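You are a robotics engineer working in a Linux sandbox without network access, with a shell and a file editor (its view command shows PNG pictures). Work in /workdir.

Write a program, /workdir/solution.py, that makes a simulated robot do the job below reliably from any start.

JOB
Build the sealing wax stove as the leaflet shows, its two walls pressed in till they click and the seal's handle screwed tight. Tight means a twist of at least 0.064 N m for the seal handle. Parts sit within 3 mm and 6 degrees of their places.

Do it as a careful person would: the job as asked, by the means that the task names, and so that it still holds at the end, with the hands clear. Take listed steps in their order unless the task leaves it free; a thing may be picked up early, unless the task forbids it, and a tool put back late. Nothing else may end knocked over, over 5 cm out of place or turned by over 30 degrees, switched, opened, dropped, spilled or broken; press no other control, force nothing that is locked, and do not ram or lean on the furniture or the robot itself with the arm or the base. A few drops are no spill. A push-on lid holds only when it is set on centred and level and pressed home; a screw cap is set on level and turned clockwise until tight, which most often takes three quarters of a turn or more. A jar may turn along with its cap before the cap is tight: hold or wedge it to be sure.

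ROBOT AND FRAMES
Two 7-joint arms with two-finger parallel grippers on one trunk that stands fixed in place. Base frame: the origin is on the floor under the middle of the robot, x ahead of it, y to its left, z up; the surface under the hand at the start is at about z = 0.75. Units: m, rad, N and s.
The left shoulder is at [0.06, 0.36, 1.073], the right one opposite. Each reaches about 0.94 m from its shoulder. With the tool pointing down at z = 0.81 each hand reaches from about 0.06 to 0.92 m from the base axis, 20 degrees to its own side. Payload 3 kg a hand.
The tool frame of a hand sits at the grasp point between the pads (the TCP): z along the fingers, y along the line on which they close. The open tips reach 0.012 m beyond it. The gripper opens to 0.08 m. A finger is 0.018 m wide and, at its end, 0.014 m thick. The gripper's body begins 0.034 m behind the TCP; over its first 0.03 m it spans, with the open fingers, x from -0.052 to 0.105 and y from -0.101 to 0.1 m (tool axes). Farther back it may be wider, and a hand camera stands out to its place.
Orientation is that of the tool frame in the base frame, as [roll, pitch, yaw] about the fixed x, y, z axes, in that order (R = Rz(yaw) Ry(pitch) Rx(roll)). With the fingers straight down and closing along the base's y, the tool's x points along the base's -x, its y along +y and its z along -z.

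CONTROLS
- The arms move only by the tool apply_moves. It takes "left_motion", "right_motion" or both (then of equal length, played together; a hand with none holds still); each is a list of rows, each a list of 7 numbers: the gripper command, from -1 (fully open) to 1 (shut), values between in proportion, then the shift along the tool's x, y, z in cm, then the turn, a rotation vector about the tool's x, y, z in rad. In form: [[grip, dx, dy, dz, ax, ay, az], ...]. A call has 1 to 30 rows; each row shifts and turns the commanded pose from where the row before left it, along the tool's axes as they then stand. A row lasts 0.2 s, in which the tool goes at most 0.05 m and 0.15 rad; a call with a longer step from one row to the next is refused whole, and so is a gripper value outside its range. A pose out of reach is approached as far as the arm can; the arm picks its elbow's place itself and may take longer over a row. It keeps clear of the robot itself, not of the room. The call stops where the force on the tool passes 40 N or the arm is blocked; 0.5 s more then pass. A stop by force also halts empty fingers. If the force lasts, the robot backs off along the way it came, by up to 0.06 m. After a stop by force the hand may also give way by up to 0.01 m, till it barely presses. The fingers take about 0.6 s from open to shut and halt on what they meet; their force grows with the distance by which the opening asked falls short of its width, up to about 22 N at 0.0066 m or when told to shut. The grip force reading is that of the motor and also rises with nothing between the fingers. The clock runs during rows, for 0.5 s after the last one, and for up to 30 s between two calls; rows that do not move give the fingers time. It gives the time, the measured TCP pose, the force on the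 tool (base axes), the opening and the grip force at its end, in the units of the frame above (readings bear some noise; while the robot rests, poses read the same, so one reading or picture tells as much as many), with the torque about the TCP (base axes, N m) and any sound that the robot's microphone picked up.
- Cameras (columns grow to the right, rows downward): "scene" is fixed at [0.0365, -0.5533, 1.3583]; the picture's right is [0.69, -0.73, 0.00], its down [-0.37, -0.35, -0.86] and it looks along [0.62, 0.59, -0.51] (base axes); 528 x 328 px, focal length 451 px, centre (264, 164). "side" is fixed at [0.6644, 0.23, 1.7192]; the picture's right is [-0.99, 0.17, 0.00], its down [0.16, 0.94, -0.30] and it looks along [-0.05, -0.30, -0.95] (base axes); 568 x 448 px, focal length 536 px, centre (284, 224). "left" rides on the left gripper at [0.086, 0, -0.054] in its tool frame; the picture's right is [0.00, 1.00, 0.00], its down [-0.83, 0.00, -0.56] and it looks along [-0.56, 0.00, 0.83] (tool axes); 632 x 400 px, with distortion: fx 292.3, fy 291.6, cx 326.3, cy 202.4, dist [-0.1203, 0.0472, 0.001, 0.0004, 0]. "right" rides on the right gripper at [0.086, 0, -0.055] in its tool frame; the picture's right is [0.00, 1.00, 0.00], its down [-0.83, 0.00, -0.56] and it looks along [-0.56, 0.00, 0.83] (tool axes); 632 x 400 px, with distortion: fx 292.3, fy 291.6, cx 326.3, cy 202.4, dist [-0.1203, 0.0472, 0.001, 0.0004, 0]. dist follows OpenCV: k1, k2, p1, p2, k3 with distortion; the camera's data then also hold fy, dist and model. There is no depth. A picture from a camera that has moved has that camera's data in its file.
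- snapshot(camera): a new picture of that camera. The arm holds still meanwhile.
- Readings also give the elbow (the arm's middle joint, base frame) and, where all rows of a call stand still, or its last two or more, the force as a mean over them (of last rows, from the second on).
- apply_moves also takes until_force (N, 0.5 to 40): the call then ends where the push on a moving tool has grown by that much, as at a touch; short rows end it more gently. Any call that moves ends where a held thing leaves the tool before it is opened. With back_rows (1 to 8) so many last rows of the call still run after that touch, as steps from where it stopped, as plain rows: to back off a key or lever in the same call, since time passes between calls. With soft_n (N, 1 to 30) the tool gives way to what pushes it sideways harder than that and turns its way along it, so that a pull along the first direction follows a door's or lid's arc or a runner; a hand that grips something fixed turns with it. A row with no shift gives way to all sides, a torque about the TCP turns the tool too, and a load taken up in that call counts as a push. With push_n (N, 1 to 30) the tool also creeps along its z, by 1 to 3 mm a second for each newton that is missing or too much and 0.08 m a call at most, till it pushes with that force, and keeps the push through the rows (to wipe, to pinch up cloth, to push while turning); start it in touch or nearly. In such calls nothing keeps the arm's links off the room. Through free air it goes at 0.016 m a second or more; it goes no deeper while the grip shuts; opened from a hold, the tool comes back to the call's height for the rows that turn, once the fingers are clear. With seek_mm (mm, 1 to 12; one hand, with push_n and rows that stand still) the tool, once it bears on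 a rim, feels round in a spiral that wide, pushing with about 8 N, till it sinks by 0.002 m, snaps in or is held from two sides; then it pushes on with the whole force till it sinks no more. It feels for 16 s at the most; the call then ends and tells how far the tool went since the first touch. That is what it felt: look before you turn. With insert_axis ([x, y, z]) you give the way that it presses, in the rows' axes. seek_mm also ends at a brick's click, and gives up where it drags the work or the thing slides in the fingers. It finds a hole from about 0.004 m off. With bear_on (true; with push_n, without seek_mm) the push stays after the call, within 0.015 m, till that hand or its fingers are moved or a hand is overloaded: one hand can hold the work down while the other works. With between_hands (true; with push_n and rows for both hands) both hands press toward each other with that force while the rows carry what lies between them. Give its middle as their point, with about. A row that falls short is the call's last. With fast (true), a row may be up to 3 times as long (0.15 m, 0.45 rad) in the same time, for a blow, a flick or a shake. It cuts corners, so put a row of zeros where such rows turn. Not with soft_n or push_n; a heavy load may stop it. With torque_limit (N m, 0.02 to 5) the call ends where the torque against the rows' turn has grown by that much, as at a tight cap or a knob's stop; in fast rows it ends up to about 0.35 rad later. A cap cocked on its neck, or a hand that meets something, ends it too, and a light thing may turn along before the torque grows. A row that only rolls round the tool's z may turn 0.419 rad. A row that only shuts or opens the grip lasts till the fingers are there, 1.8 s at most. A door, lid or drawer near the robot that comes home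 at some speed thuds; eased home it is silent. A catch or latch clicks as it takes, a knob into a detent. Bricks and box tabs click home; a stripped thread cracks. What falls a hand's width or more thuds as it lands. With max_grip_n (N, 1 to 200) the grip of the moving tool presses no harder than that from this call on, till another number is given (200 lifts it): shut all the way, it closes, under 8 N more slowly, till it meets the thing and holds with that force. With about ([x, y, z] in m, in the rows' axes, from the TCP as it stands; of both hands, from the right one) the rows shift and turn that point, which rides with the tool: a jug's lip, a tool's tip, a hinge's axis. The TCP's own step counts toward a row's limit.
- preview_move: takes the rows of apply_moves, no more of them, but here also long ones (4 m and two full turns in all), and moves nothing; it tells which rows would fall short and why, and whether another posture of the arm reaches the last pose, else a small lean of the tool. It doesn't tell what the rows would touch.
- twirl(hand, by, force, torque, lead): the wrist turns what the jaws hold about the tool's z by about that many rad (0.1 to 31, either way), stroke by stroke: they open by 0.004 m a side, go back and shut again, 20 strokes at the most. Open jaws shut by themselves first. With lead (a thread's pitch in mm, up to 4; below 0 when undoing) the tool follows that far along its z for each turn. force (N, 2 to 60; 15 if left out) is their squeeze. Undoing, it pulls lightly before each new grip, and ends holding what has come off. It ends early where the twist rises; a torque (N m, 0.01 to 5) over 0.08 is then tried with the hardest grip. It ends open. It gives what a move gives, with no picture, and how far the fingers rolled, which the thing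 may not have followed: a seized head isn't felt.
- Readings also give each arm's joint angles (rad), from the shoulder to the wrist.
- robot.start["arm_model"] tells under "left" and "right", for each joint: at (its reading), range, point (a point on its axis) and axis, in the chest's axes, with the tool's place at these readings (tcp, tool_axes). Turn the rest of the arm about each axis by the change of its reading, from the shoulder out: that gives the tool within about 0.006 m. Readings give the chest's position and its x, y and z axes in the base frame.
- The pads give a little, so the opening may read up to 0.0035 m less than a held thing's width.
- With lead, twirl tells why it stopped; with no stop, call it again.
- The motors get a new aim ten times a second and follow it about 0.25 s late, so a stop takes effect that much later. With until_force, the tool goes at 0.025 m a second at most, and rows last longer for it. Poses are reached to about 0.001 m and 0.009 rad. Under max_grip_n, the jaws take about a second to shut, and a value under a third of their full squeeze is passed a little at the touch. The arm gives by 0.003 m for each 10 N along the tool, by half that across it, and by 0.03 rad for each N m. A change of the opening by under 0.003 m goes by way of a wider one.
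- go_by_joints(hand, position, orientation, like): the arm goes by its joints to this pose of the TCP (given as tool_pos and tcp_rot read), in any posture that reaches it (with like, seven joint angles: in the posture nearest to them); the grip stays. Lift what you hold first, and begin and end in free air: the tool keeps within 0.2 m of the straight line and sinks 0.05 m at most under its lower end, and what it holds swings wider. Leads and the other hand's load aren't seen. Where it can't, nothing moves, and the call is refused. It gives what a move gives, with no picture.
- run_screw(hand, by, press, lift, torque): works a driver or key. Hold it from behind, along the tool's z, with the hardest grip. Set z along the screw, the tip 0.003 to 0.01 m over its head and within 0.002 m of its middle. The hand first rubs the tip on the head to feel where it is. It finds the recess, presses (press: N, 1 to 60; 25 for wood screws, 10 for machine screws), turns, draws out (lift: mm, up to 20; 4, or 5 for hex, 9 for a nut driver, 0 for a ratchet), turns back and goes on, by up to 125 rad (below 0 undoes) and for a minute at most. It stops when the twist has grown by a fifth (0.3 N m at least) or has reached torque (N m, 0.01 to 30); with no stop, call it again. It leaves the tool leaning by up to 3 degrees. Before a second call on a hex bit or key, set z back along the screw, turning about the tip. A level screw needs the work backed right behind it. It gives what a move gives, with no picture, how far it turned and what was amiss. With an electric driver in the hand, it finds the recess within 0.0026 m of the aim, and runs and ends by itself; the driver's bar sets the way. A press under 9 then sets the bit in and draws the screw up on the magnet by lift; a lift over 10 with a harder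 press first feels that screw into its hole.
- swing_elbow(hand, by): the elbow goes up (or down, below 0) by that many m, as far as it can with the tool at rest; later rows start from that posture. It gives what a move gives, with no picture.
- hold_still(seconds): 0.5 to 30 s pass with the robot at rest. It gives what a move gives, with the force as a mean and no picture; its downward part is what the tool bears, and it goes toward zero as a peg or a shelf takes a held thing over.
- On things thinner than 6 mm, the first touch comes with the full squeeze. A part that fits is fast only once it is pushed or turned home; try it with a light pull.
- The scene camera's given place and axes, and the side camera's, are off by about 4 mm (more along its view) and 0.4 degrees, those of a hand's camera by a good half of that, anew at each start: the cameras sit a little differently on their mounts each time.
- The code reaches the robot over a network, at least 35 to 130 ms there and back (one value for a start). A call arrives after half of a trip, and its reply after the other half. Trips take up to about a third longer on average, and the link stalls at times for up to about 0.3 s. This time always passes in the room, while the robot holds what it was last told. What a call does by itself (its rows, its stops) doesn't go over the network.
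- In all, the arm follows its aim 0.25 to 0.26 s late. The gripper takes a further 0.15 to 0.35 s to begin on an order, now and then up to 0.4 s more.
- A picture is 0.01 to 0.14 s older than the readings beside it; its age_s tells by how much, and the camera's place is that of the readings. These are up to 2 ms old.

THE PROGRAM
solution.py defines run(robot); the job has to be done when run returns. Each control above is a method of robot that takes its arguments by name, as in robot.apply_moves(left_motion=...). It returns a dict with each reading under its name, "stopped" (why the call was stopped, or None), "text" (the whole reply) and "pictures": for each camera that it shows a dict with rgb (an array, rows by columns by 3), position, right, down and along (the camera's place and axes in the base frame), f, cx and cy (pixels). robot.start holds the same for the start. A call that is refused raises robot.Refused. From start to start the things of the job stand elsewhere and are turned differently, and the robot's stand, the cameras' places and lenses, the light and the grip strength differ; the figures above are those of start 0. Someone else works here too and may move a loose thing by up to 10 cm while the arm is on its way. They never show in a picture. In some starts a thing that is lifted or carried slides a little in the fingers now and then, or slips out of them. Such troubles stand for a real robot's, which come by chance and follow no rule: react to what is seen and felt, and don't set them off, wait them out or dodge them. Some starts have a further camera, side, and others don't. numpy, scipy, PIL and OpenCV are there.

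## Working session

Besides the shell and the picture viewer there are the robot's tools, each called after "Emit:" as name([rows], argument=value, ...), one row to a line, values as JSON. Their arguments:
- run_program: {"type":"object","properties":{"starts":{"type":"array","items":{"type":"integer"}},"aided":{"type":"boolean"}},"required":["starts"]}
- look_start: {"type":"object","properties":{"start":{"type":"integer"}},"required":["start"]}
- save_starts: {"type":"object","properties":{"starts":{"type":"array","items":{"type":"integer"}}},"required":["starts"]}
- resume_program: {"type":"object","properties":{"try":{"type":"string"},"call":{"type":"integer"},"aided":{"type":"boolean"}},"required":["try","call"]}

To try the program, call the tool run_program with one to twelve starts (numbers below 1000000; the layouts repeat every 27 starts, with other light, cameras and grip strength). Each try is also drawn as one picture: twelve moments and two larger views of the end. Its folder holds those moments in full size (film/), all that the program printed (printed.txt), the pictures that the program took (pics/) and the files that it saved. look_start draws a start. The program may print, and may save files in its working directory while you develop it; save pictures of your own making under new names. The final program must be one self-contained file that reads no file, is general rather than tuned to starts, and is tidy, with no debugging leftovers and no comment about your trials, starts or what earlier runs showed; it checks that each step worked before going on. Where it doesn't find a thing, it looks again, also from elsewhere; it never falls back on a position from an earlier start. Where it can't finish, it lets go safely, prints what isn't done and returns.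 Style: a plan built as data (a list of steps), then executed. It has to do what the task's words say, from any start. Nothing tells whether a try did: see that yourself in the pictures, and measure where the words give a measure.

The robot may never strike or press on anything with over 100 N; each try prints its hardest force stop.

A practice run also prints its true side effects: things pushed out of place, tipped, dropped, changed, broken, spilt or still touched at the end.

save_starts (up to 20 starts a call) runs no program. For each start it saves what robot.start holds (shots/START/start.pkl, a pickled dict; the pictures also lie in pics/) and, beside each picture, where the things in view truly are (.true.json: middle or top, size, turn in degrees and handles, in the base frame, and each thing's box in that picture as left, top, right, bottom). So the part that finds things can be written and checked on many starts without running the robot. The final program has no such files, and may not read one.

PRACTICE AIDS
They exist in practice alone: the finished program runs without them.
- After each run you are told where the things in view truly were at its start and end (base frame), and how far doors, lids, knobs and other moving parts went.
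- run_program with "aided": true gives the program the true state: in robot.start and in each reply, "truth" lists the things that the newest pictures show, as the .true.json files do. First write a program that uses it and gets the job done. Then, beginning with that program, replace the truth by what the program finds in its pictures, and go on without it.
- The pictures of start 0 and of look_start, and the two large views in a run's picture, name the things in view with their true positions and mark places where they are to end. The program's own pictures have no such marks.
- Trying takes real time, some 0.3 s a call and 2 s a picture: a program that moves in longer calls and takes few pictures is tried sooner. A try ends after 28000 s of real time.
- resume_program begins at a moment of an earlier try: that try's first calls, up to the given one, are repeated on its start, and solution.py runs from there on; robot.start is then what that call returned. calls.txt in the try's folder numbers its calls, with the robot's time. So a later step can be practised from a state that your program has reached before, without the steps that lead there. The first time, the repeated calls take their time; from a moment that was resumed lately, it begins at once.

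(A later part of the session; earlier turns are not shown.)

```bash
cd /workdir && cat src/g_planner.py src/devtools.py
```

```text
from f_lookout import *  # dev


# ---------------------------------------------------------------------------- choosing grasps

RELEASE = 7 * MM
MOST_LEAN = 68 * DEG
LOW_GROUND = (TABLE, BOARD, RESTS)
TIPS = np.array([(9, 0, 12), (-9, 0, 12)]) * MM


@dataclass
class Hold:
    """A way to move a part: the tool's pose in the part's frame, and the part's pose at the end,
    which is its seat if the way is direct."""
    cost: float
    grasp: np.ndarray
    width: float
    target: np.ndarray
    direct: bool = False
    arm: Arm = None
    opening: float = 0.0


def squared(shortfall):
    return np.maximum(shortfall, 0) ** 2


def lean_of(tools):
    return np.arccos(np.clip(-tools[..., 2, 2], -1, 1))


def grasps_by(grip):
    """All grasps by one grip: tool poses in the part's frame, widths, costs and families.
    Those of one family differ only in where the pads touch the part."""
    axis, height = np.linspace(grip.low, grip.high, 24)[:, None] * Z * MM, grip.high - grip.low
    grasps, costs, pitches = [], [], []
    for pitch, aside in itertools.product(range(-180, 180, 10), {-grip.play, 0, grip.play}):
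        band = axis + X * aside * MM
        for x, z in itertools.product((-4, 0, 4), range(-21, 8)):
            grasp = pose(band.mean(0), Y * pitch * DEG) @ DOWN @ pose((x * MM, 0, z * MM))
            on_pad = carry(inverse(grasp), band) / MM
            on_pad = on_pad[(abs(on_pad[:, 0]) < 8) & (on_pad[:, 2] > -8) & (on_pad[:, 2] < 11.5)]
            bite = len(on_pad) / len(band) * height / min(height, 9)
            if bite > 0.4 and carry(grasp, TIPS)[:, 2].min() > grip.shoulder * MM:
                grasps.append(grasp)
                costs.append(grip.handicap + 2.5 * bool(aside) + 3 * squared(1 - bite)
                             + (on_pad[:, 0].mean() / 10) ** 2 + ((on_pad[:, 2].mean() - 3) / 14) ** 2)
                pitches.append(pitch + np.sign(aside))
    bearings = np.add.outer((0, 180), grip.bearings).ravel()
    turned = np.array([pose(turn=Z * bearing * DEG) for bearing in bearings])[:, None] @ np.array(grasps)
    return (turned.reshape(-1, 4, 4), np.full(turned.size // 16, grip.width * MM), np.tile(costs, len(bearings)),
            np.add.outer(bearings * 1e3 + grip.width * 1e7, pitches).ravel())


@functools.cache
def grasps_of(kind):
    return [np.concatenate(column) for column in zip(*map(grasps_by, kind.grips))]


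def hand_corners(opening):
    """The corners of the hand, and how far each should keep from the ground."""
    bodies = hand(np.eye(4), opening)
    corners = [np.vstack([carry(body.pose, solid.corners[:, ::len(solid.outline) // 4].reshape(-1, 3))
                          for solid in body.shape.solids]) for body in bodies]
    return np.vstack(corners), np.repeat([6 * MM, 1.8 * MM, 1.8 * MM], list(map(len, corners)))


class Planner:
    """Chooses arm and grasp so that the hand is free and in reach both where it picks a part up
    and where it puts it down."""

    def __init__(self, bench):
        self.bench = bench

    def ground(self, points):
        return ground(points, self.bench.scene())

    def grazing(self, tools, widths, height_at):
        """What it costs for each of the tool poses to come as near to a surface as it does."""
        costs = np.where(lean_of(tools) < MOST_LEAN, 0, math.inf)
        for width in np.unique(widths):
            chosen = (costs == 0) & (widths == width)
            corners, margins = hand_corners(width + 10 * MM)
            points = spread_out(tools[chosen, :3, :3], corners, tools[chosen, :3, 3])
            lack = (margins - points[..., 2] + height_at(points)).max(1)
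            costs[chosen] = np.where(lack < 1.4 * MM, squared(lack / (0.5 * MM)), math.inf)
        return costs

    def usable_grasps(self, name):
        """The part's grasps that stay above the ground where it lies."""
        grasps, widths, costs, families = grasps_of(KINDS[name])
        tools = self.bench.bodies[name].pose @ grasps
        costs = costs + self.grazing(tools, widths, self.ground) + self.awkwardness(tools) + (tools[:, 2, 1] / 0.25) ** 2
        return [column[costs < math.inf] for column in (grasps, widths, costs, families)]

    def awkwardness(self, tools):
        """Upright hands are best, with the camera on the robot's side."""
        ahead = tools[..., :2, 1] @ (-math.sin(self.bench.heading), math.cos(self.bench.heading))
        lean = lean_of(tools) / (40 * DEG)
        return lean + lean ** 2 + (np.arccos(np.clip(ahead, -1, 1)) / (130 * DEG)) ** 3

    def to_seat(self, step, seat, arms):
        """The best way to move the part straight to its seat, or None."""
        grasps, widths, costs, families = self.usable_grasps(step.part)
        rim, board = -0.02 if step.part == "hob" else (step.depth - step.slide) * MM, BOARD_TOP - seat[2, 3]
        costs += self.grazing(grasps, widths, lambda points: np.where(dot(points, points) < 0.06 ** 2, rim, board))
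        if step.fastening == "screw":
            costs[np.hypot(grasps[:, 0, 3], grasps[:, 1, 3]) + lean_of(grasps) > 1e-3] = math.inf
        targets = seat @ np.array(spins(KINDS[step.part].symmetry))
        holds = [Hold(costs[k] + extra, grasps[k], widths[k], target, True) for k in best_of(families, costs)
                 for target, extra in zip(targets, self.awkwardness(targets @ grasps[k]))]
        return self.choose(step.part, holds, arms, ("slab", step.host), step.slide * MM)

    def roominess(self, places, *ignored):
        """How far each place is from the nearest thing, as seen from above."""
        things = points_of(self.bench.scene("table", "board", *ignored))[::4]
        return np.array([np.hypot(*(things - place)[:, :2].T).min() for place in places])

    def spare_spots(self):
        """A few places on the board with much room round them."""
        board = self.bench.bodies["board"].pose
        places = grid(board, (-0.24, 0.25), (-0.075, 0.08), 0.01).reshape(-1, 3)
        gaps, middle = self.roominess(places), carry(board, np.array([0.05, -0.05, 0]))
        spots = []
        for k in np.argsort(0.12 * np.linalg.norm(places - middle, axis=1) - np.minimum(gaps, 0.08)):
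            if gaps[k] > 0.03 and len(spots) < 4 and all(length(places[k] - spot) > 0.07 for spot in spots):
                spots.append(places[k])
        return spots

    def to_spare_spot(self, name, seat, arms):
        """The best way to put the part down on the board so that it is easier to take, or None.
        It should stand turned as in its seat, or else lie with room for a leaning hand at its top end."""
        kind = KINDS[name]
        grasps, widths, costs, families = self.usable_grasps(name)
        places = np.array([[pose(spot, Z * self.bench.heading) @ spin for spin in spins(12)] for spot in self.spare_spots()])
        places = places.reshape(-1, 12, 4, 4)
        leaning = places @ pose(Z * 15 * MM, Y * 40 * DEG) @ DOWN
        outlooks = np.array([min(30, *(self.effort(arm, tool, 0.04, name) for arm in self.bench.arms))
                             for tool in leaning.reshape(-1, 4, 4)]).reshape(-1, 12)
        places, holds = places.reshape(-1, 4, 4), []
        for pitch in range(-60, 61, 10):
            tool = pose(turn=Y * pitch * DEG) @ DOWN
            parts = tool @ inverse(grasps)
            heights = -spread_out(parts[:, :3, :3], kind.shape.points[::3], parts[:, :3, 3])[..., 2].min(1)
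            tools = tool + heights[:, None, None] * (pose(Z) - pose())
            tilts = np.degrees(np.arccos(np.clip(parts[:, 2, 2], -1, 1)))
            grazing = self.grazing(tools, widths, lambda points: 0)
            for rest in kind.tilts:
                total = costs + grazing + ((tilts - rest) / 15) ** 2 + rest / 5
                total[abs(tilts - rest) > (4 if rest else kind.slack + 4) + 10 * (0 < rest < 180)] = math.inf
                for k in best_of(families, total)[:30]:
                    targets = places @ tools[k] @ inverse(grasps[k])
                    if rest:
                        extras = np.roll(outlooks, 6 * (parts[k, 0, 2] < 0), 1).ravel()
                    else:
                        yaws = np.arctan2(targets[:, 1, 0], targets[:, 0, 0]) - math.atan2(seat[1, 0], seat[0, 0])
                        extras = (1 - np.cos(yaws * kind.symmetry)) / kind.symmetry ** 2
                    extras = total[k] + extras + self.awkwardness(places @ tools[k]) + 0.01 * np.arange(len(places))
                    holds += [Hold(cost, grasps[k], widths[k], target) for cost, target in zip(extras, targets)]
        return self.choose(name, holds, arms)

    def to_shove(self, name):
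        """The arm, and the poses between which its shut fingers push the part to where it has more room."""
        part, board, options = self.bench.bodies[name], self.bench.bodies["board"].pose, []
        points, things = points_of([part]), self.bench.scene(name, "table")
        for way, stroke in itertools.product(spins(16), (0.05, 0.03)):
            ahead = way[:3, 0]
            track = [Body(part.shape, shifted(part.pose, Z * 3 * MM + ahead * stroke * share)) for share in (0.3, 0.6, 0.9)]
            if room(track, things) < min(0, room([part], things)) or carry(inverse(board), track[-1].middle)[1] < -0.13:
                continue
            cost = squared((0.08 - self.roominess([track[-1].middle], name)[0]) / 0.015) - 30 * stroke
            for spin, lean in itertools.product(spins(2), (0, 30 * DEG)):
                tool = pose(part.middle, board[:3, 0] * lean) @ way @ spin @ DOWN
                tips = points_of(fingers(tool, 0))
                tips = tips[tips[:, 2] < tips[:, 2].min() + np.ptp(points[:, 2]) + 2 * MM]
                start = ahead * ((points @ ahead).min() - (tips @ ahead).max() - 4 * MM)
                swept = tips + start + np.linspace(0, stroke, 5)[:, None, None] * ahead
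                start[2] = (self.ground(swept) - tips[:, 2]).max() + 1.5 * MM
                if tips[:, 2].min() + start[2] < points[:, 2].max() - 2 * MM:
                    tools = [shifted(tool, start + ahead * stroke * share) for share in (0, 0.5, 1)]
                    options += [(cost + sum(self.effort(arm, tool, 0, name) for tool in tools) / 3, arm, *tools[::2])
                                for arm in self.bench.arms]
        return cheapest(options)

    def effort(self, arm, tool, opening, *ignored):
        """What it costs to have this hand at this pose."""
        cost = self.awkwardness(tool) + self.crowding(tool, opening, *ignored)
        return cost + self.strain(arm, tool) if cost < math.inf else cost

    def way_down(self, arm, target):
        """Where on the board the held part can be put, tilted as it would be at the target."""
        level = pose(-target[:3, 3]) @ target
        level = shifted(level, -Z * points_of([Body(arm.held.shape, level)])[:, 2].min())
        targets = [pose(spot) @ spin @ level for spot in self.spare_spots() for spin in spins(8)]
        return cheapest((self.effort(arm, target @ inverse(arm.held.pose), arm.width + RELEASE), target)
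                        for target in targets)[0]

    def to_press(self, name):
        """The arm, and the pose in which its shut fingers touch the top of a wall."""
        top = self.bench.bodies[name].pose @ pose(Z * 58 * MM)
        tools = [top @ spin @ pose(turn=X * lean * DEG) @ DOWN @ pose(-Z * 12 * MM)
                 for spin in spins(4) for lean in (0, 15, -15)]
        return cheapest((self.effort(arm, tool, 0, name, "hob"), arm, tool) for tool in tools for arm in self.bench.arms)

    def crowding(self, tool, opening, *hosts):
        """What it costs to have the hand here, among the things. The fingers may come close to the hosts."""
        bodies = hand(tool, opening)
        gap = room(bodies, [body for body in self.bench.scene(*hosts) if body.shape not in LOW_GROUND])
        if "slab" in hosts:
            gap = min(gap, room(bodies[:1], [self.bench.bodies["slab"]]))
        return squared((11 * MM - gap) / (5 * MM)) if gap > 2 * MM else math.inf

    def strain(self, arm, tool):
        """What it costs the arm to come down to this pose."""
        postures = [arm.posture(tool)]
        if postures[0] is None or arm.posture(arm.raised(shifted(tool, Z * 0.05))) is None:
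            return math.inf
        joints = postures[0]
        return squared((1.25 - joints[3]) / 0.35) + squared((0.55 - abs(joints[5])) / 0.2) \
            + squared((abs(joints[6]) - 2.2) / 0.4) + squared((0.02 - arm.outward * tool[1, 3]) / 0.25)

    def picking(self, name, hold):
        """What it costs to take the part so, and the opening to do it with."""
        part = self.bench.bodies[name]
        tool = part.pose @ hold.grasp
        if room(hand(tool, hold.width), [part]) < -1.5 * MM:
            return math.inf, 0.0
        ways = [(self.crowding(tool, hold.width + extra, name) + handicap, hold.width + extra)
                for extra, handicap in ((16 * MM, 0), (9 * MM, 0.7))
                if all(room(hand(shifted(tool, Z * rise * MM), hold.width + extra), [part]) > MM for rise in (0, 15))]
        return min(ways, default=(math.inf, 0.0))

    def choose(self, name, holds, arms, hosts=(), drop=0.0):
        """The hold that costs least when crowding and strain are counted in, or None.
        The part is let go by the drop above its target."""
        known, best = {}, Hold(math.inf, None, 0, None)

        def once(label, tool, work):
            key = label, (tool.round(4) + 0.0).tobytes()
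            if key not in known:
                known[key] = work()
            return known[key]

        for hold in sorted(holds, key=lambda hold: hold.cost):
            if hold.cost > best.cost - 0.05:
                break
            first, last = self.bench.bodies[name].pose @ hold.grasp, shifted(hold.target, Z * drop) @ hold.grasp
            extra, opening = once("pick", first, lambda: self.picking(name, hold))
            for arm in arms:
                total = hold.cost + extra
                for label, tool, work in (
                        (arm.side, first, lambda: self.strain(arm, first)),
                        ("put", last, lambda: self.crowding(last, hold.width + RELEASE, name, *hosts)),
                        (arm.side, last, lambda: self.strain(arm, last))):
                    if total < best.cost:
                        total += once(label, tool, work)
                if total < best.cost:
                    best = Hold(total, hold.grasp, hold.width, hold.target, hold.direct, arm, opening)
        return best if best.arm else None


def best_of(families, costs):
    """The index of the cheapest possible member of each family, cheapest first."""
    order = np.argsort(costs)[:np.count_nonzero(costs < math.inf)]
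    return order[np.sort(np.unique(families[order], return_index=True)[1])]


def cheapest(options):
    """Of tuples that begin with a cost, the rest of the one that costs least."""
    best = min(options, key=lambda option: option[0], default=(math.inf,))
    if best[0] == math.inf:
        raise Trouble("there is no room for the hand")
    return best[1:]
"""practice-only helpers: logging, truth comparison, state saving"""
import math, time, pickle, os, numpy as np
DEG=math.pi/180
class G: robot=None; file=None; calls=0; clock=0; truth={}; snaps=0; quiet=False; views=[]; part=None
def log(*words):
    line=' '.join(map(str,words))
    if G.file: G.file.write('%6.1f c%d s%d %s\n'%(G.clock,G.calls,G.snaps,line)); G.file.flush()
    elif not G.quiet: print(line)
def describe(b):
    P=getattr(b,'pose',b)
    return '(%.1f %.1f %.1f) T%.1f y%.1f'%(*(P[:3,3]*1000),math.acos(np.clip(P[2,2],-1,1))/DEG,math.atan2(P[1,0],P[0,0])/DEG)
NAMES={'tea light':'tea light','hob':'hob plate','pan':'melting pan','pot':'wax bead pot','seal head':'six-sided seal head','seal handle':'seal handle','first wall':'side wall','second wall':'side wall','slab':'stone slab'}
def check(name,body):
    ts=G.truth.get(NAMES[name])
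    if ts:
        t=min(ts,key=lambda t:np.linalg.norm(body.middle-t['centre']))
        log('    TRUTH',name,'err',((body.middle-t['centre'])*1000).round(1),'tilt %.0f/%s yaw %.0f/%s'%(body.tilt/DEG,t['tilt'],math.atan2(body.pose[1,0],body.pose[0,0])/DEG,t['yaw']))
class Spy:
    def __init__(s,robot):
        s._r=robot; s.start=robot.start; prime(s); s.Refused=robot.Refused; G.file=open('log.txt','w'); G.clock=robot.start.get('clock',0); s.last={}
    def __getattr__(s,n):
        f=getattr(s._r,n)
        def call(**k):
            if G.clock>CONF.get('limit',1700): CONF['limit']=1e9; raise RuntimeError('practice time limit')
            r=f(**k); G.calls+=1; G.clock=r.get('clock',G.clock)
            if r.get('truth'):
                new={}
                for t in r['truth']: new.setdefault(t['name'],[]).append(t)
                G.truth=new
            if n=='snapshot':
                G.snaps+=1; side=k['camera']
                if 'heard' in r['text']: log('   snapshot',[l for l in r['text'].splitlines() if l.startswith('heard')])
                pickle.dump(dict(picture=r['pictures'][side],truth=r.get('truth'),last=s.last,side=side),open('snap%03d.pkl'%G.snaps,'wb'))
            elif n!='preview_move':
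                s.last={a:b for a,b in r.items() if a not in('pictures','truth')}
                heard=[l for l in r['text'].splitlines() if l.startswith('heard')]
                opts={a:b for a,b in k.items() if not a.endswith('_motion')}
                if heard or r['stopped'] or opts:
                    side=k.get('hand') or ('left' if 'left_motion' in k else 'right')
                    log('   >',n[:5],side[0],{a:(np.round(b,2).tolist() if isinstance(b,list) else b) for a,b in opts.items() if a!='hand'},heard or '',(r['stopped'] or '').split(';')[0].replace('stopped in ','').replace('the force on the tool changed by as much as was asked','touch').replace(' (right hand)','').replace(' (left hand)',''),'z%.1f'%(r[side+'_tool_pos'][2]*1000),'F',r[side+'_force'],'M',r[side+'_torque'],'w%.1f'%(r[side+'_gripper_width']*1000))
                    if n in('twirl',): log('      ',' | '.join(l for l in r['text'].splitlines() if not l.startswith(('left_','right_','chest','clock')))[:600])
            elif 'short' in r['text']: log('   preview:',r['text'][:200].replace('\n',' '))
            return r
        return call
def keep(builder,tag):
    b=builder.bench
    state=dict(bodies={n:x.pose for n,x in b.bodies.items()},mounts=[a.mount for a in b.arms],seated=list(builder.lookout.seated),heading=b.heading,calls=G.calls,openings=[a.opening for a in b.arms],
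               model=[(a.zero,a.points,a.axes,a.low,a.high,a.first_tool) for a in b.arms],held=builder.arm.held and builder.arm.held.pose,held_name=G.part,arm=b.arms.index(builder.arm))
    pickle.dump(state,open('state%03d.pkl'%G.calls,'wb')); log('STATE',tag,'call',G.calls,'cpu %.0f'%time.process_time())
import json
CONF=json.load(open('/workdir/dev/conf.json')) if os.path.exists('/workdir/dev/conf.json') else {}
G.stop=CONF.get('stop',False)
def prime(robot):
    """on a resumed try, fill robot.start with what Arm needs"""
    if 'arm_model' in robot.start and not CONF.get('resume'): return
    first=pickle.load(open('/workdir/shots/0/start.pkl','rb'))
    robot.start=dict(robot.start); robot.start.setdefault('arm_model',first['arm_model'])
    for k in('chest position','chest axes'): robot.start.setdefault(k,first[k])
def restore(builder,g):
    if not CONF.get('resume'): return False
    st=pickle.load(open('/workdir/runs/%s/state%03d.pkl'%tuple(CONF['resume']),'rb')); b=builder.bench
    shapes=dict(table='TABLE',board='BOARD',rests='RESTS',rails='RAILS',slab='SLAB',leaflet='LEAFLET')
    shape=lambda n:g[shapes[n]] if n in shapes else g['KINDS'][n].shape
    for n,p in st['bodies'].items(): b.bodies[n]=g['Body'](shape(n),p)
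    for a,m,o,k in zip(b.arms,st['mounts'],st['openings'],st['model']):
        a.mount,a.opening=m,o; a.zero,a.points,a.axes,a.low,a.high,a.first_tool=k
    builder.lookout.seated[:]=st['seated']; b.heading=st['heading']; G.calls=st['calls']; builder.arm=b.arms[st.get('arm',0)]
    if st['held'] is not None: builder.arm.held=g['Body'](shape(st['held_name']),st['held'])
    if CONF.get('hook'): exec(open(CONF['hook']).read(),dict(g,builder=builder,B=builder,bench=b,arm=builder.arm,robot=builder.robot))
    return True

RNG=np.random.default_rng(); USED=set()
def planned(kind,part):
    """conf: fumble / drop = {part or 'any': probability}; drawn once for each part"""
    if (kind,part) in USED: return False
    USED.add((kind,part)); c=CONF.get(kind,{}); return RNG.uniform()<c.get(part,c.get('any',0))
def fumble(part,target):
    if not planned('fumble',part): return target
    a=RNG.uniform(0,6.3); t=target.copy(); t[:2,3]+=np.array([math.cos(a),math.sin(a)])*(0.008 if part=='pan' else 0.0035)
    log('FUMBLE',part,round(a/DEG)); return t
def drop(B,step,g):
    if not planned('drop',step.part): return False
    arm=B.arm; goal=arm.raised(arm.tool); slab=B.bodies['slab'].middle; share=RNG.uniform(0,1)**2
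    goal[:2,3]+=share*(slab-goal[:3,3])[:2]; B.bench.travel(arm,goal)
    log('DROP',step.part,'share %.2f'%share); arm.set_opening(0.075); arm.set_opening(0); return True
```

```bash
cd /workdir && cat src/h_builder.py; cat build.py; cat dev/lib.py
```

```text
from g_planner import *  # dev


# ---------------------------------------------------------------------------- building

ATTEMPTS = 12
SQUEEZE = 15
TWIST, PITCH = 0.12, 1.25


class Builder:
    """Carries out the steps of the plan and checks each of them."""

    def __init__(self, robot):
        self.robot = Listener(robot)
        self.bench = Bench(self.robot)
        self.lookout, self.planner = Lookout(self.bench), Planner(self.bench)
        self.bodies, self.seated = self.bench.bodies, self.lookout.seated
        self.arm = self.bench.arms[0]
        self.set_aside = set()
        self.misses = collections.defaultdict(lambda: np.zeros(3))

    def seat_of(self, step):
        return self.bodies[step.host].pose @ pose(np.array(step.place) * MM)

    def plan_hold(self, step, arms):
        """The part goes straight to its seat unless that is impossible or, the first time, very awkward."""
        seat = self.seat_of(step)
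        hold = self.planner.to_seat(step, seat, arms)
        if hold and (hold.cost < 8 or step.part in self.set_aside):
            return hold
        return self.planner.to_spare_spot(step.part, seat, arms) or hold

    def trade_for_twin(self, name):
        """Lets a part that has fallen over change names with a like one that stands."""
        for twin, kind in KINDS.items():
            if kind is KINDS[name] and twin in self.bodies and twin not in self.seated \
                    and self.bodies[twin].tilt < 20 * DEG < self.bodies[name].tilt:
                self.bodies[name], self.bodies[twin] = self.bodies[twin], self.bodies[name]
                return True
        return False

    def prepare(self, step):
        """Sees the part with the hand that is to take it, and gives the hold; None if it is in its seat."""
        if step.part not in self.bodies:
            self.lookout.locate(step.part)
        hold = self.plan_hold(step, self.bench.arms)
        for _ in range(2):
            arm = hold.arm if hold else self.bench.nearest_arm(self.bodies[step.part].middle)
            self.lookout.locate(step.part, arm)
            if self.trade_for_twin(step.part):
                return self.prepare(step)
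            if step.fastening != "screw" and sits(step.part, self.bodies[step.part], self.seat_of(step)):
                return None
            hold = self.plan_hold(step, self.bench.arms)
            own = self.plan_hold(step, [arm]) if hold and hold.arm is not arm else hold
            if own and own.direct == hold.direct and own.cost < hold.cost + 2:
                return own
        if not hold:
            self.shove(step.part)
            raise Trouble(f"no hand could take the {step.part} where it lay")
        return hold

    def shove(self, name):
        """Pushes a part that lies awkwardly to where there is more room."""
        self.arm, first, last = self.planner.to_shove(name)
        log("SHOVE", name, self.arm.side, describe(first), describe(last))  # dev
        self.arm.opening = 0
        self.bench.travel(self.arm, shifted(first, Z * 0.04))
        if not self.arm.glide(first, 4 * MM, until_force=4):
            self.arm.glide(last, 4 * MM, until_force=6)
            self.bodies[name] = Body(KINDS[name].shape, shifted(self.bodies[name].pose, (self.arm.tool - first)[:3, 3]))
            self.arm.glide(shifted(self.arm.tool, 0.1 * (first - last)[:3, 3]))

    def grasp(self, name, hold):
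        arm, body = hold.arm, self.bodies[name]
        self.arm, arm.opening, tool = arm, hold.opening, body.pose @ hold.grasp
        log("PICK", name, arm.side, "cost %.1f" % hold.cost, describe(tool), "w%.0f" % (hold.width * 1000), describe(hold.target @ hold.grasp), "" if hold.direct else "ASIDE")  # dev
        above = shifted(tool, Z * (points_of([body])[:, 2].max() - carry(tool, TIPS)[:, 2].min() + 10 * MM))
        self.bench.travel(arm, shifted(above, Z * 15 * MM))
        arm.glide(above)
        if not self.lookout.still_there(name, self.bench.snap(arm)):
            raise Trouble(f"the {name} is no longer where it was")
        if arm.glide(tool, 4 * MM, until_force=4) and apart(arm.tool, tool)[0] > 2 * MM:
            raise Trouble(f"the fingers met something on their way down to the {name}")
        arm.set_opening(0, max_grip_n=SQUEEZE)
        if not -4.5 * MM < arm.width - hold.width < 2.5 * MM:
            raise Trouble(f"the fingers did not close on the {name} as they should")
        arm.held = Body(body.shape, shifted(inverse(hold.grasp), (inverse(arm.tool) @ tool)[:3, 3] * (1, 0, 1)))
        del self.bodies[name]

    def lift(self):
        return self.arm.glide(shifted(self.arm.tool, Z * 0.02), 5 * MM)

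    def holds(self, hold):
        return bool(self.arm.held) and self.arm.width > hold.width - 4.5 * MM

    def tool_for(self, target, rise=0.0):
        """The tool's pose that has the held part at the target, or so many mm above it."""
        return shifted(target, Z * rise * MM) @ inverse(self.arm.held.pose)

    def height_over(self, target):
        """How many mm the held part is above the target."""
        return (self.arm.load(self.arm.tool)[0].middle - carry(target, self.arm.held.shape.middle))[2] / MM

    def line_up(self, step, on_slab):
        """Brings the held part to just above its seat, and gives the pose that it will have there."""
        arm, target = self.arm, self.bodies["slab"].pose @ on_slab
        self.bench.travel(arm, arm.raised(self.tool_for(target, step.depth + 20)))
        for rise in (10, 3):
            view = self.bench.snap(arm)
            if not self.lookout.track_load(view):
                raise Trouble(f"the {step.part} does not show between the fingers")
            if not self.lookout.track_slab([view]):
                self.lookout.follow_slab(arm)
                raise Trouble("the slab was no longer where it had been")
            target = self.bodies["slab"].pose @ on_slab
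            if arm.glide(self.tool_for(target, step.depth + rise), 4 * MM, until_force=5):
                raise Trouble(f"the {step.part} met something above its seat")
        target = shifted(target, -arm.tool[:3, :3] @ self.misses[step, arm])
        target = devtools.fumble(step.part, target)  # dev
        arm.settle(self.tool_for(target, step.depth + 1.5))
        return target

    def push_down(self, force, **options):
        rows, down = self.arm.rows([], still=3), -self.arm.tool[2, :3]
        return self.arm.play(rows, push_n=force, insert_axis=down.tolist(), **options)

    def insert(self, step, target):
        """Feels the held part into its seat."""
        log("  over rim", describe(self.arm.load(self.arm.tool)[0]), "target", describe(target))  # dev
        clicks = self.clicks()
        self.arm.glide(self.tool_for(target, step.slide or -1.5), MM, until_force=2.5)
        log("  height %.1f" % self.height_over(target))  # dev
        if step.fastening == "click":
            if self.clicks() <= clicks:
                self.push_down(12, seek_mm=3)
            if self.height_over(target) > 2.5:
                raise Trouble(f"the {step.part} does not go into its slot")
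        elif step.fastening == "screw":
            self.screw(step, target)
        elif not step.slide and self.height_over(target) > step.depth - 2.3:
            self.push_down(6, seek_mm=3)
            log("  height %.1f" % self.height_over(target))  # dev
            if self.height_over(target) > step.depth - 1:
                raise Trouble(f"the {step.part} does not go into its well")

    def screw(self, step, target):
        """Turns the held part down its stud till it sits there and twice withstands the twist."""
        arm, grip, by, held_fast = self.arm, KINDS[step.part].grips[0], 4, 0
        arm.held = None
        for _ in range(9):
            reply = arm.note(self.robot.twirl(hand=arm.side, by=by, force=SQUEEZE, torque=TWIST, lead=PITCH))
            arm.set_opening((grip.width + 14) * MM)
            if not self.lookout.track_on_stud(step.part, target, self.bench.snap(arm)):
                raise Trouble(f"the {step.part} did not stay on its stud")
            gap = max(0, (self.bodies[step.part].pose - target)[2, 3] / MM)
            held_fast = held_fast + 1 if "twist" in (reply["stopped"] or "") and gap < 2 else 0
            if held_fast == 2:
                return
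            by = min(18.0, 6 + float(gap) / PITCH * 2 * math.pi)
            tool = pose(carry(target, Z * (grip.high - 3 + gap / 2) * MM), Z * arm.bearing(arm.tool)[6]) @ DOWN
            if arm.glide(tool, 4 * MM, until_force=4):
                raise Trouble(f"the fingers met something beside the {step.part}")
        raise Trouble(f"the {step.part} does not get tight")

    def let_go(self, name):
        """Opens the fingers a little and takes them straight up."""
        arm = self.arm
        if arm.opening < arm.width - 2 * MM:
            arm.set_opening(arm.width + RELEASE + 1.5 * MM)
        for body in arm.load(arm.tool):
            self.bodies[name] = body
        arm.held = None
        arm.glide(shifted(arm.tool, Z * 0.03), 8 * MM)

    def put_down(self, name, target):
        self.bench.travel(self.arm, self.arm.raised(self.tool_for(target, 25)))
        self.lookout.track_load(self.bench.snap(self.arm))
        self.arm.glide(self.tool_for(target, 8), 5 * MM, until_force=4)
        self.arm.glide(self.tool_for(target, -5), MM, until_force=2.5)
        self.let_go(name)
        self.set_aside.add(name)

    def put_in(self, step, hold):
        """Takes the held part to its seat, with a few tries."""
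        on_slab = inverse(self.bodies["slab"].pose) @ hold.target
        for tries_left in (2, 1, 0):
            try:
                return self.insert(step, self.line_up(step, on_slab))
            except Trouble as trouble:
                if not tries_left or not self.holds(hold):
                    raise
                print(f"Trying again, as {trouble}.")
                log("TROUBLE", trouble)  # dev
                self.lift()

    def free_hand(self, name, hold):
        """Leaves the hand empty and clear after trouble."""
        arm = self.arm
        if self.holds(hold):
            with contextlib.suppress(Trouble):
                self.lift()
                return self.put_down(name, self.planner.way_down(arm, hold.target))
        for body in arm.load(arm.tool):
            fall = Z * (TABLE_TOP - points_of([body])[:, 2].min())
            if self.holds(hold):
                arm.glide(shifted(arm.tool, fall), 2 * MM, until_force=2.5)
            else:
                self.bodies[name], arm.held = Body(body.shape, shifted(body.pose, fall)), None
        self.let_go(name)

    def verify(self, step):
        """Sees from two sides, or else from two more, whether the part sits in its seat."""
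        seen = self.bodies[step.part]
        for stands in (CLOSE_STANDS, OTHER_STANDS):
            views = self.bench.look(self.arm, self.bodies[step.part].middle, stands)
            if views and not self.lookout.track_slab(views):
                self.lookout.follow_slab(self.arm)
            elif views:
                seen, seated = self.lookout.in_seat(step, views)
                if seated:
                    return True
        print(f"The {step.part} is not seen in its seat.")
        log("TROUBLE not in seat", step.part)  # dev
        self.seated.remove(step.part)
        self.bodies[step.part] = seen
        return False

    def inspect(self):
        """Tells whether all that has been fitted is still in its place, from the top down."""
        middle, fitted, covered = self.bodies["slab"].middle + Z * 0.03, len(self.seated), set()
        self.arm = self.bench.nearest_arm(middle)
        views = self.bench.look(self.arm, middle, CLOSE_STANDS)
        if not self.lookout.track_slab(views):
            self.lookout.follow_slab(self.arm)
        for step in reversed(PLAN):
            if step.part in set(self.seated) - covered and (self.lookout.in_seat(step, views)[1] or self.verify(step)):
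                covered.update(step.covers)
        return len(self.seated) == fitted

    def clicks(self):
        return self.robot.sounds.count("snap") - self.robot.sounds.count("pop")

    def loose_walls(self):
        """The fitted walls, unless all of them have been heard to click and none to come loose again."""
        walls = [name for name in WALLS if name in self.seated]
        return walls if self.clicks() < len(walls) else []

    def press_walls(self):
        """Presses on each wall in turn, harder from round to round, till all have clicked."""
        for force, name in itertools.product((2.5, 2.5, 4, 4, 6, 9), self.loose_walls()[::-1]):
            if self.loose_walls():
                self.arm, tool = self.planner.to_press(name)
                log("PRESS", name, self.arm.side, describe(tool))  # dev
                self.arm.opening = 0
                self.bench.travel(self.arm, shifted(tool, Z * 0.02))
                self.arm.glide(shifted(tool, Z * 5 * MM), 5 * MM)
                self.arm.glide(shifted(self.arm.tool, -Z * 14 * MM), MM, until_force=force)
                self.lift()
        if self.loose_walls():
            raise Trouble("a wall does not stay clicked in")

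    def is_on_stud(self, step):
        offset = (self.bodies[step.part].pose - self.seat_of(step))[:3, 3]
        return step.fastening == "screw" and length(offset) < 12 * MM and self.bodies[step.part].tilt < 10 * DEG

    def count_seated(self, step):
        self.bodies[step.part] = Body(KINDS[step.part].shape, self.seat_of(step))
        self.seated.append(step.part)

    def attempt(self, step):
        """One try at a step. It may end with the part put down where it is easier to take.
        If a part that should slide home stays beside its seat, the hand allows for that next time."""
        hold = self.prepare(step)
        if not hold:
            return self.count_seated(step)
        started = self.is_on_stud(step)
        try:
            self.grasp(step.part, hold)
            if started:
                self.screw(step, self.seat_of(step))
            elif self.lift() or not self.holds(hold):
                raise Trouble(f"the {step.part} did not come up with the hand")
            elif devtools.drop(self, step, globals()):  # dev
                raise Trouble("dropped on purpose")  # dev
            elif hold.direct:
                self.put_in(step, hold)
            else:
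                return self.put_down(step.part, hold.target)
        except Exception:
            self.free_hand(step.part, hold)
            raise
        self.let_go(step.part)
        self.count_seated(step)
        axes = self.arm.tool[:3, :3]
        if not self.verify(step) and step.slide:
            miss = (self.bodies[step.part].pose - self.seat_of(step))[:3, 3] * (1, 1, 0)
            self.misses[step, hold.arm] += axes.T @ unit(miss) * 0.8 * MM

    def open_steps(self):
        return [step for step in PLAN if step.part not in self.seated and step.part in devtools.CONF.get('only', step.part)]  # dev
        return [step for step in PLAN if step.part not in self.seated]

    def build(self):
        """Works through the open steps. After trouble, and at the end, all that is fitted is looked over."""
        if not devtools.restore(self, globals()):  # dev
            self.lookout.take_stock()
        attempts, in_doubt = collections.Counter(), False
        while attempts[len(self.seated)] < ATTEMPTS:
            attempts[len(self.seated)] += 1
            try:
                if in_doubt and self.seated:
                    self.inspect()
                in_doubt = False
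                self.press_walls()
                devtools.G.part = ([step.part for step in self.open_steps()] + ["end"])[0]; devtools.keep(self, devtools.G.part)  # dev
                if self.open_steps():
                    self.attempt(self.open_steps()[0])
                elif self.inspect() and not self.loose_walls():
                    return
            except Trouble as trouble:
                print(f"Trying again, as {trouble}.")
                log("TROUBLE", trouble)  # dev
                attempts[len(self.seated)] += 5 * isinstance(trouble, Missing)
                in_doubt = True
        raise Trouble("trying again does not help")


def run(robot):
    robot = devtools.Spy(robot)  # dev
    builder = Builder(robot)
    try:
        builder.build()
        print("The stove is built.")
    except Exception as trouble:
        import traceback; log("STOP", traceback.format_exc())  # dev
        undone = [step.part for step in builder.open_steps()] + builder.loose_walls()
        print(f"Stopped: {trouble}. Not done: {', '.join(undone) or 'the last check'}.")
    for arm in builder.bench.arms:
        with contextlib.suppress(Trouble):
            builder.bench.park(arm)
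"""python build.py dev  -> solution.py that imports the modules;  python build.py final -> self-contained file"""
import sys, glob, re, json
mode=sys.argv[1]
if mode=='dev':
    conf=dict(stop='stop' in sys.argv)
    for a in sys.argv[2:]:
        if a.startswith('resume='): t,c=a[7:].split(':'); conf['resume']=[t,int(c)]
        if a.startswith('only='): conf['only']=a[5:]
        if a.startswith('{'): conf.update(json.loads(a))
        if a.startswith('hook='): conf['hook']='/workdir/'+a[5:]
    json.dump(conf,open('/workdir/dev/conf.json','w'))
parts=[]
for f in sorted(glob.glob('/workdir/src/[a-z]_*.py')):
    out=[]; dedent=None
    for line in open(f).read().split('\n'):
        if re.match(r'from [a-z]_\w+ import \*',line): continue
        if mode=='final':
            indent=len(line)-len(line.lstrip())
            if dedent is not None and line.strip() and indent<=dedent: dedent=None
            if line.endswith('# dev'):
                if line.rstrip()[:-5].rstrip().endswith(':'): dedent=indent
                continue
            if dedent is not None and line.strip(): line=line[4:]
        out.append(line)
    parts.append('\n'.join(out).strip('\n'))
text='\n\n\n'.join(parts)+'\n'
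if mode=='dev': text=text.replace('import devtools  # dev','import sys; sys.path.insert(0,"/workdir/src"); import devtools  # dev')
open(sys.argv[2] if mode=='final' and len(sys.argv)>2 else '/workdir/solution.py','w').write(text)
print(mode,len(text.split('\n')),'lines')
import sys, pickle, json, glob, time, types
sys.path.insert(0,'/workdir/src'); sys.path.insert(0,'/workdir')
from f_lookout import *
np.set_printoptions(precision=2,suppress=True,linewidth=170)
FIX={'left':pose(np.array([-0.06,1.27,0.37])/1e3,np.array([-1.38,4.16,-7.62])/1e3),'right':pose(np.array([.19,3.43,4.65])/1e3,np.array([4.94,6.23,-8.31])/1e3)}
def old(run,names):
    out=[]
    for n in names:
        r=pickle.load(open(f'/workdir/runs/{run}/{n}.pkl','rb')); side,p=list(r['pictures'].items())[0]
        T=np.eye(4); T[:3,3],T[:3,:3]=r['tool']
        arm=types.SimpleNamespace(tool=T,width=r['last'][side+'_gripper_width'] if 'last' in r else 0.08,mount=FIX[side],side=side)
        out.append(View(p,arm))
    return out
def draw(v,bodies,scene=(),size=310,span=None,gamma=0.7,dots=True):
    b=bodies[0]; c=v.project(b.middle); d=length(v.camera[:3,3]-b.middle); s=(span or 2.3*b.shape.radius)/d*v.focal[0]
    M=np.array([[s/size,0,c[0]-s/2],[0,s/size,c[1]-s/2]])
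    im=cv2.warpAffine(v.rgb,M,(size,size),flags=cv2.INTER_CUBIC|cv2.WARP_INVERSE_MAP)
    im=(255*(im/255.)**gamma).astype(np.uint8)
    for b,col in zip(bodies,[(0,255,0),(255,0,255),(255,255,0),(0,255,255)]*5):
        if not dots: break
        for q in (v.project(carry(b.pose,v.outline(b,list(scene))[:,0]))-M[:,2])*size/s:
            cv2.circle(im,(int(round(q[0])),int(round(q[1]))),1,col,-1)
    return im
def save(ims,cols=6,f='/tmp/a.png'):
    h=max(i.shape[0] for i in ims); w=max(i.shape[1] for i in ims); rows=(len(ims)+cols-1)//cols
    W=np.zeros((h*rows,w*min(cols,len(ims)),3),np.uint8)
    for k,i in enumerate(ims): W[h*(k//cols):h*(k//cols)+i.shape[0],w*(k%cols):w*(k%cols)+i.shape[1]]=i
    cv2.imwrite(f,W[...,::-1])
def label(im,t,y=14):
    cv2.putText(im,t,(3,y),0,0.45,(0,0,0),3); cv2.putText(im,t,(3,y),0,0.45,(255,255,0),1); return im
def desc(P):
    return '(%.1f %.1f %.1f) tilt %.1f yaw %.1f'%(*(P[:3,3]*1000),angle_between(P[:3,2],Z)/DEG,math.atan2(P[1,0],P[0,0])/DEG)
def snap(run,n,mount=None):
    r=pickle.load(open(f'/workdir/runs/{run}/snap{n:03d}.pkl','rb')); side=r['side']; l=r['last']
    T=pose(l[side+'_tool_pos']); T[:3,:3]=Rotation.from_euler('xyz',l[side+'_tcp_rot']).as_matrix()
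    if mount is None:
        fs=sorted(glob.glob(f'/workdir/runs/{run}/state*.pkl')); mount=pickle.load(open(fs[0],'rb'))['mounts'][side=='right'] if fs else np.eye(4)
    v=View(r['picture'],types.SimpleNamespace(tool=T,width=l[side+'_gripper_width'],mount=mount,side=side,load=lambda t:[])); v.truth=r['truth']; return v
def state(run,c):
    st=pickle.load(open(f'/workdir/runs/{run}/state{c:03d}.pkl','rb')); sh=dict(table=TABLE,board=BOARD,rests=RESTS,rails=RAILS,slab=SLAB,leaflet=LEAFLET)
    st['bodies']={n:Body(sh[n] if n in sh else KINDS[n].shape,p) for n,p in st['bodies'].items()}; return st
def crop(v,point,span,size=420,gamma=0.6):
    c=v.project(np.array(point)); s=span/length(v.camera[:3,3]-point)*v.focal[0]
    im=cv2.warpAffine(v.rgb,np.array([[s/size,0,c[0]-s/2],[0,s/size,c[1]-s/2]]),(size,size),flags=cv2.INTER_CUBIC|cv2.WARP_INVERSE_MAP)
    return (255*(im/255.)**gamma).astype(np.uint8)
```

```bash
cd /workdir && grep -n "" runs/022_start36/log.txt | sed -n '/STATE hob/,$p' | cut -c1-190 | head -70; cat dev/t26.py
```

```text
88: 204.2 c131 s32 STATE hob call 131 cpu 56
89: 219.1 c138 s34   candidate hob 0.54 (490.3 84.8 767.0) T0.0 y-90.0
90: 219.1 c138 s34     TRUTH hob err [ 0.3 -0.2  0. ] tilt 0/0 yaw -90/-90.0
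91: 219.1 c138 s34 PICK hob right cost 0.8 (490.3 84.8 773.0) T180.0 y-90.0 w50 (616.5 -98.7 828.3) T180.0 y-95.5 
92: 226.6 c142 s35   still there hob 0.47 [-1.1  0.6  0. ]
93: 228.8 c143 s35    > apply r {'until_force': 4}   z774.0 F [0.6, 0.2, -0.8] M [0.03, -0.01, -0.01] w65.5
94: 230.9 c144 s35    > apply r {'max_grip_n': 15}   z773.9 F [0.2, 0.1, -0.8] M [-0.01, -0.01, -0.01] w50.0
95: 235.6 c148 s36   load [0.53 0.37 0.35] moved [-0.7  0.5  0.2] [-0.2 -0.1  0.1]
96: 235.6 c148 s36     TRUTH hob err [-0.7  1.2 -0.1] tilt 0/0 yaw -96/-96.0
97: 235.6 c148 s36   slab 0.61 (612.0 -139.4 778.3) T0.0 y-95.6
98: 238.3 c149 s36    > apply r {'until_force': 5}   z845.7 F [-0.4, -1.0, -0.9] M [-0.01, 0.0, 0.03] w50.0
99: 238.3 c150 s37   load [0.45 0.23 0.29] moved [-0.4  0.4 -0.2] [ 0.1 -0.  -0. ]
100: 238.3 c150 s37     TRUTH hob err [-0.6  0.8 -0.2] tilt 0/1 yaw -96/-96.0
101: 238.3 c150 s37   slab 0.59 (612.0 -139.0 778.3) T0.0 y-95.6
102: 240.7 c151 s37    > apply r {'until_force': 5}   z837.5 F [-0.5, 0.2, -1.6] M [0.02, 0.05, 0.0] w50.0
103: 240.7 c151 s37 FUMBLE hob 179
104: 243.0 c153 s37   over rim (612.2 -97.2 829.3) T0.4 y-95.6 target (612.6 -97.1 822.3) T0.0 y-95.6
105: 244.4 c154 s37    > apply r {'until_force': 2.5}   z835.4 F [0.1, 0.0, -1.0] M [0.02, 0.01, 0.01] w50.0
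106: 244.4 c154 s37   height 6.2
107: 252.3 c162 s39   slab 0.59 (612.7 -139.3 778.3) T0.0 y-95.5
108: 252.3 c162 s39 VERIFY hob share 0.57 [-4.2  0.7  3.2] [11.7 -0.1 -0.6]
109: 252.3 c162 s39     TRUTH hob err [ 3.7 -0.5 -2.7] tilt 0/11 yaw -95/-96.0
110: 261.6 c168 s41   slab 0.5 (612.4 -139.3 778.3) T0.0 y-95.5
111: 261.6 c168 s41 VERIFY hob share 0.53 [-4.   0.8  3.4] [11.4 -0.2 -0.7]
112: 261.6 c168 s41     TRUTH hob err [ 3.4 -0.5 -2.7] tilt 0/11 yaw -95/-96.0
113: 261.6 c168 s41 TROUBLE not in seat hob
114: 261.6 c168 s41 STATE hob call 168 cpu 68
115: 269.5 c174 s43   candidate hob -0.0 (612.9 -96.7 825.6) T11.5 y-96.0
116: 269.5 c174 s43   candidate hob -0.0 (490.4 84.7 766.7) T0.0 y-90.1
117: 269.5 c174 s43   candidate hob 0.0 None
118: 269.5 c174 s43   candidate hob -0.01 (680.1 -74.1 786.1) T49.4 y14.9
119: 269.5 c174 s43   candidate hob 0.0 None
120: 277.8 c180 s45   candidate hob -0.0 (612.9 -96.8 825.7) T11.5 y-96.1
121: 277.8 c180 s45   candidate hob 0.0 (487.0 85.3 767.1) T0.0 y-85.5
122: 277.8 c180 s45   candidate hob 0.0 None
123: 277.8 c180 s45   candidate hob -0.0 (650.5 -82.3 780.3) T10.3 y171.3
124: 277.8 c180 s45   candidate hob 0.0 None
125: 300.6 c197 s50   candidate hob -0.0 (489.5 85.1 767.4) T7.9 y-90.6
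126: 300.6 c197 s50   candidate hob 0.26 (808.4 -663.0 771.5) T21.2 y-54.8
127: 300.6 c197 s50   candidate hob -0.0 (676.1 -24.2 787.6) T37.3 y127.6
128: 300.6 c197 s50   candidate hob 0.0 None
129: 310.3 c203 s52   candidate hob 0.19 (809.1 -663.2 770.7) T18.4 y-55.5
130: 310.3 c203 s52   candidate hob -0.0 (490.4 84.7 766.7) T0.0 y-90.1
131: 310.3 c203 s52   candidate hob 0.19 (823.8 -626.1 751.4) T0.0 y-134.8
132: 319.0 c209 s54   candidate hob 0.17 (809.1 -663.3 770.8) T19.1 y-55.8
133: 319.0 c209 s54   candidate hob -0.0 (490.4 84.7 766.7) T0.0 y-90.1
134: 319.0 c209 s54   candidate hob 0.23 (820.1 -662.6 750.1) T0.0 y-44.5
135: 341.1 c226 s59   candidate hob 0.0 (493.0 87.8 766.8) T0.0 y-90.7
136: 341.1 c226 s59   candidate hob 0.0 None
137: 341.1 c226 s59   candidate hob 0.18 (816.8 -664.5 750.6) T0.0 y-47.8
138: 341.1 c226 s59   candidate hob -0.01 (540.8 -152.7 806.0) T61.0 y-52.5
139: 352.8 c232 s61   candidate hob 0.21 (818.7 -663.6 750.0) T0.0 y-44.2
140: 352.8 c232 s61   candidate hob -0.0 (490.4 84.7 766.7) T0.0 y-90.1
141: 352.8 c232 s61   candidate hob 0.25 (819.7 -662.6 750.1) T0.0 y136.1
142: 361.3 c238 s63   candidate hob 0.21 (818.4 -664.0 750.1) T0.0 y-43.4
143: 361.3 c238 s63   candidate hob -0.0 (490.4 84.7 766.7) T0.0 y-90.1
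144: 361.3 c238 s63   candidate hob 0.17 (814.4 -667.6 750.1) T0.0 y-46.1
145: 361.3 c238 s63   candidate hob -0.0 (457.4 266.6 750.4) T3.9 y-114.3
146: 383.8 c255 s68   candidate hob -0.0 (489.0 86.7 767.0) T0.0 y-90.5
147: 383.8 c255 s68   candidate hob 0.23 (825.2 -620.4 769.6) T54.2 y-136.4
148: 383.8 c255 s68   candidate hob -0.01 (632.7 37.3 778.8) T41.3 y92.5
149: 383.8 c255 s68   candidate hob -0.01 (530.0 -183.4 808.0) T52.2 y-24.0
150: 397.1 c261 s70   candidate hob 0.16 (825.9 -619.9 769.2) T45.9 y-138.3
151: 397.1 c261 s70   candidate hob -0.0 (490.4 84.7 766.7) T0.0 y-90.1
152: 397.1 c261 s70   candidate hob 0.2 (819.7 -661.8 750.0) T9.7 y134.5
153: 404.8 c267 s72   candidate hob 0.05 (825.8 -619.6 769.4) T50.9 y-137.6
154: 404.8 c267 s72   candidate hob -0.0 (490.4 84.7 766.7) T0.0 y-90.1
155: 404.8 c267 s72   candidate hob 0.18 (821.7 -660.1 749.6) T0.0 y-34.6
156: 404.8 c267 s72   candidate hob -0.0 (708.5 -398.9 774.9) T29.1 y-157.0
157: 404.8 c267 s72 TROUBLE the hob is not to be seen
"""offline seat check: true seats and seats displaced as if the part were perched"""
from lib import *
import re,devtools; devtools.G.quiet=True
STEP={s.part:s for s in PLAN}
def cases(runs):
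    for d in sorted(sum([glob.glob('/workdir/runs/%s*'%r) for r in runs],[])):
        run=d.split('/')[-1]; L=open(d+'/log.txt').read().split('\n'); seen=set()
        for i,l in enumerate(L):
            m=re.match(r'\s*[\d.]+ c(\d+) s(\d+) VERIFY (.*) share',l)
            if not m or m.group(3) in seen: continue
            seen.add(m.group(3)); c=int(m.group(1))
            f=[int(x[-7:-4]) for x in sorted(glob.glob(d+'/state???.pkl')) if int(x[-7:-4])==c]
            if not f: continue
            yield run,int(m.group(2)),m.group(3),state(run,c)['bodies'],L[i+1].split('err')[-1][:20]
def judge(name,seat,views,scene):
    depth=STEP[name].depth*MM; finder=Finder(seat.shape,views,scene)
    own=[seat,finder.spin(seat,views)] if seat.shape is PAN else [seat]
    perched=Body(seat.shape,shifted(seat.pose,Z*depth*0.6))
    others=finder.sweep(perched,(2.5*MM,2.5*MM,depth/2,.06,.06,.03),FREE_SPREAD*0.4,colours=0.3)
    fit=lambda b:refine(b,views,scene,FREE_SPREAD*0.5,(4,3,2,1.5))
    res=[]
    for b in own+others:
        b=fit(b); sh=b.middle-seat.middle; tu=turn_of(inverse(seat.pose)@b.pose)
        ok=length(sh[:2])<2.5*MM and abs(sh[2])<2*MM and length(tu[:2])<6*DEG and (abs(tu[2])<4*DEG or KINDS[name].symmetry==24)
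        res.append((support(b,views,scene),ok))
    a=max([s for s,ok in res if ok],default=0); b=max([s for s,ok in res if not ok],default=0)
    return a,b,res[0][0]*res[0][1]
rng=np.random.default_rng(0)
for run,n,name,B,err in cases(sys.argv[1:]):
    views=[snap(run,n-1),snap(run,n)]; scene=[b for k,b in B.items() if k!=name]; seat=B[name]
    a=rng.uniform(0,6.3); off=np.array([2.5*math.cos(a),2.5*math.sin(a),min(STEP[name].depth,6)])*MM
    up=[Body(b.shape,shifted(b.pose,-off)) if b.shape in (SLAB,HOB,WALL,HEAD,BOARD,TABLE) else b for b in scene]
    print(run[4:].replace('start',''),name.split()[-1],'true %.2f %.2f %.2f'%judge(name,seat,views,scene),'| false %.2f %.2f %.2f'%judge(name,Body(seat.shape,shifted(seat.pose,-off)),views,up),err,flush=True)
```

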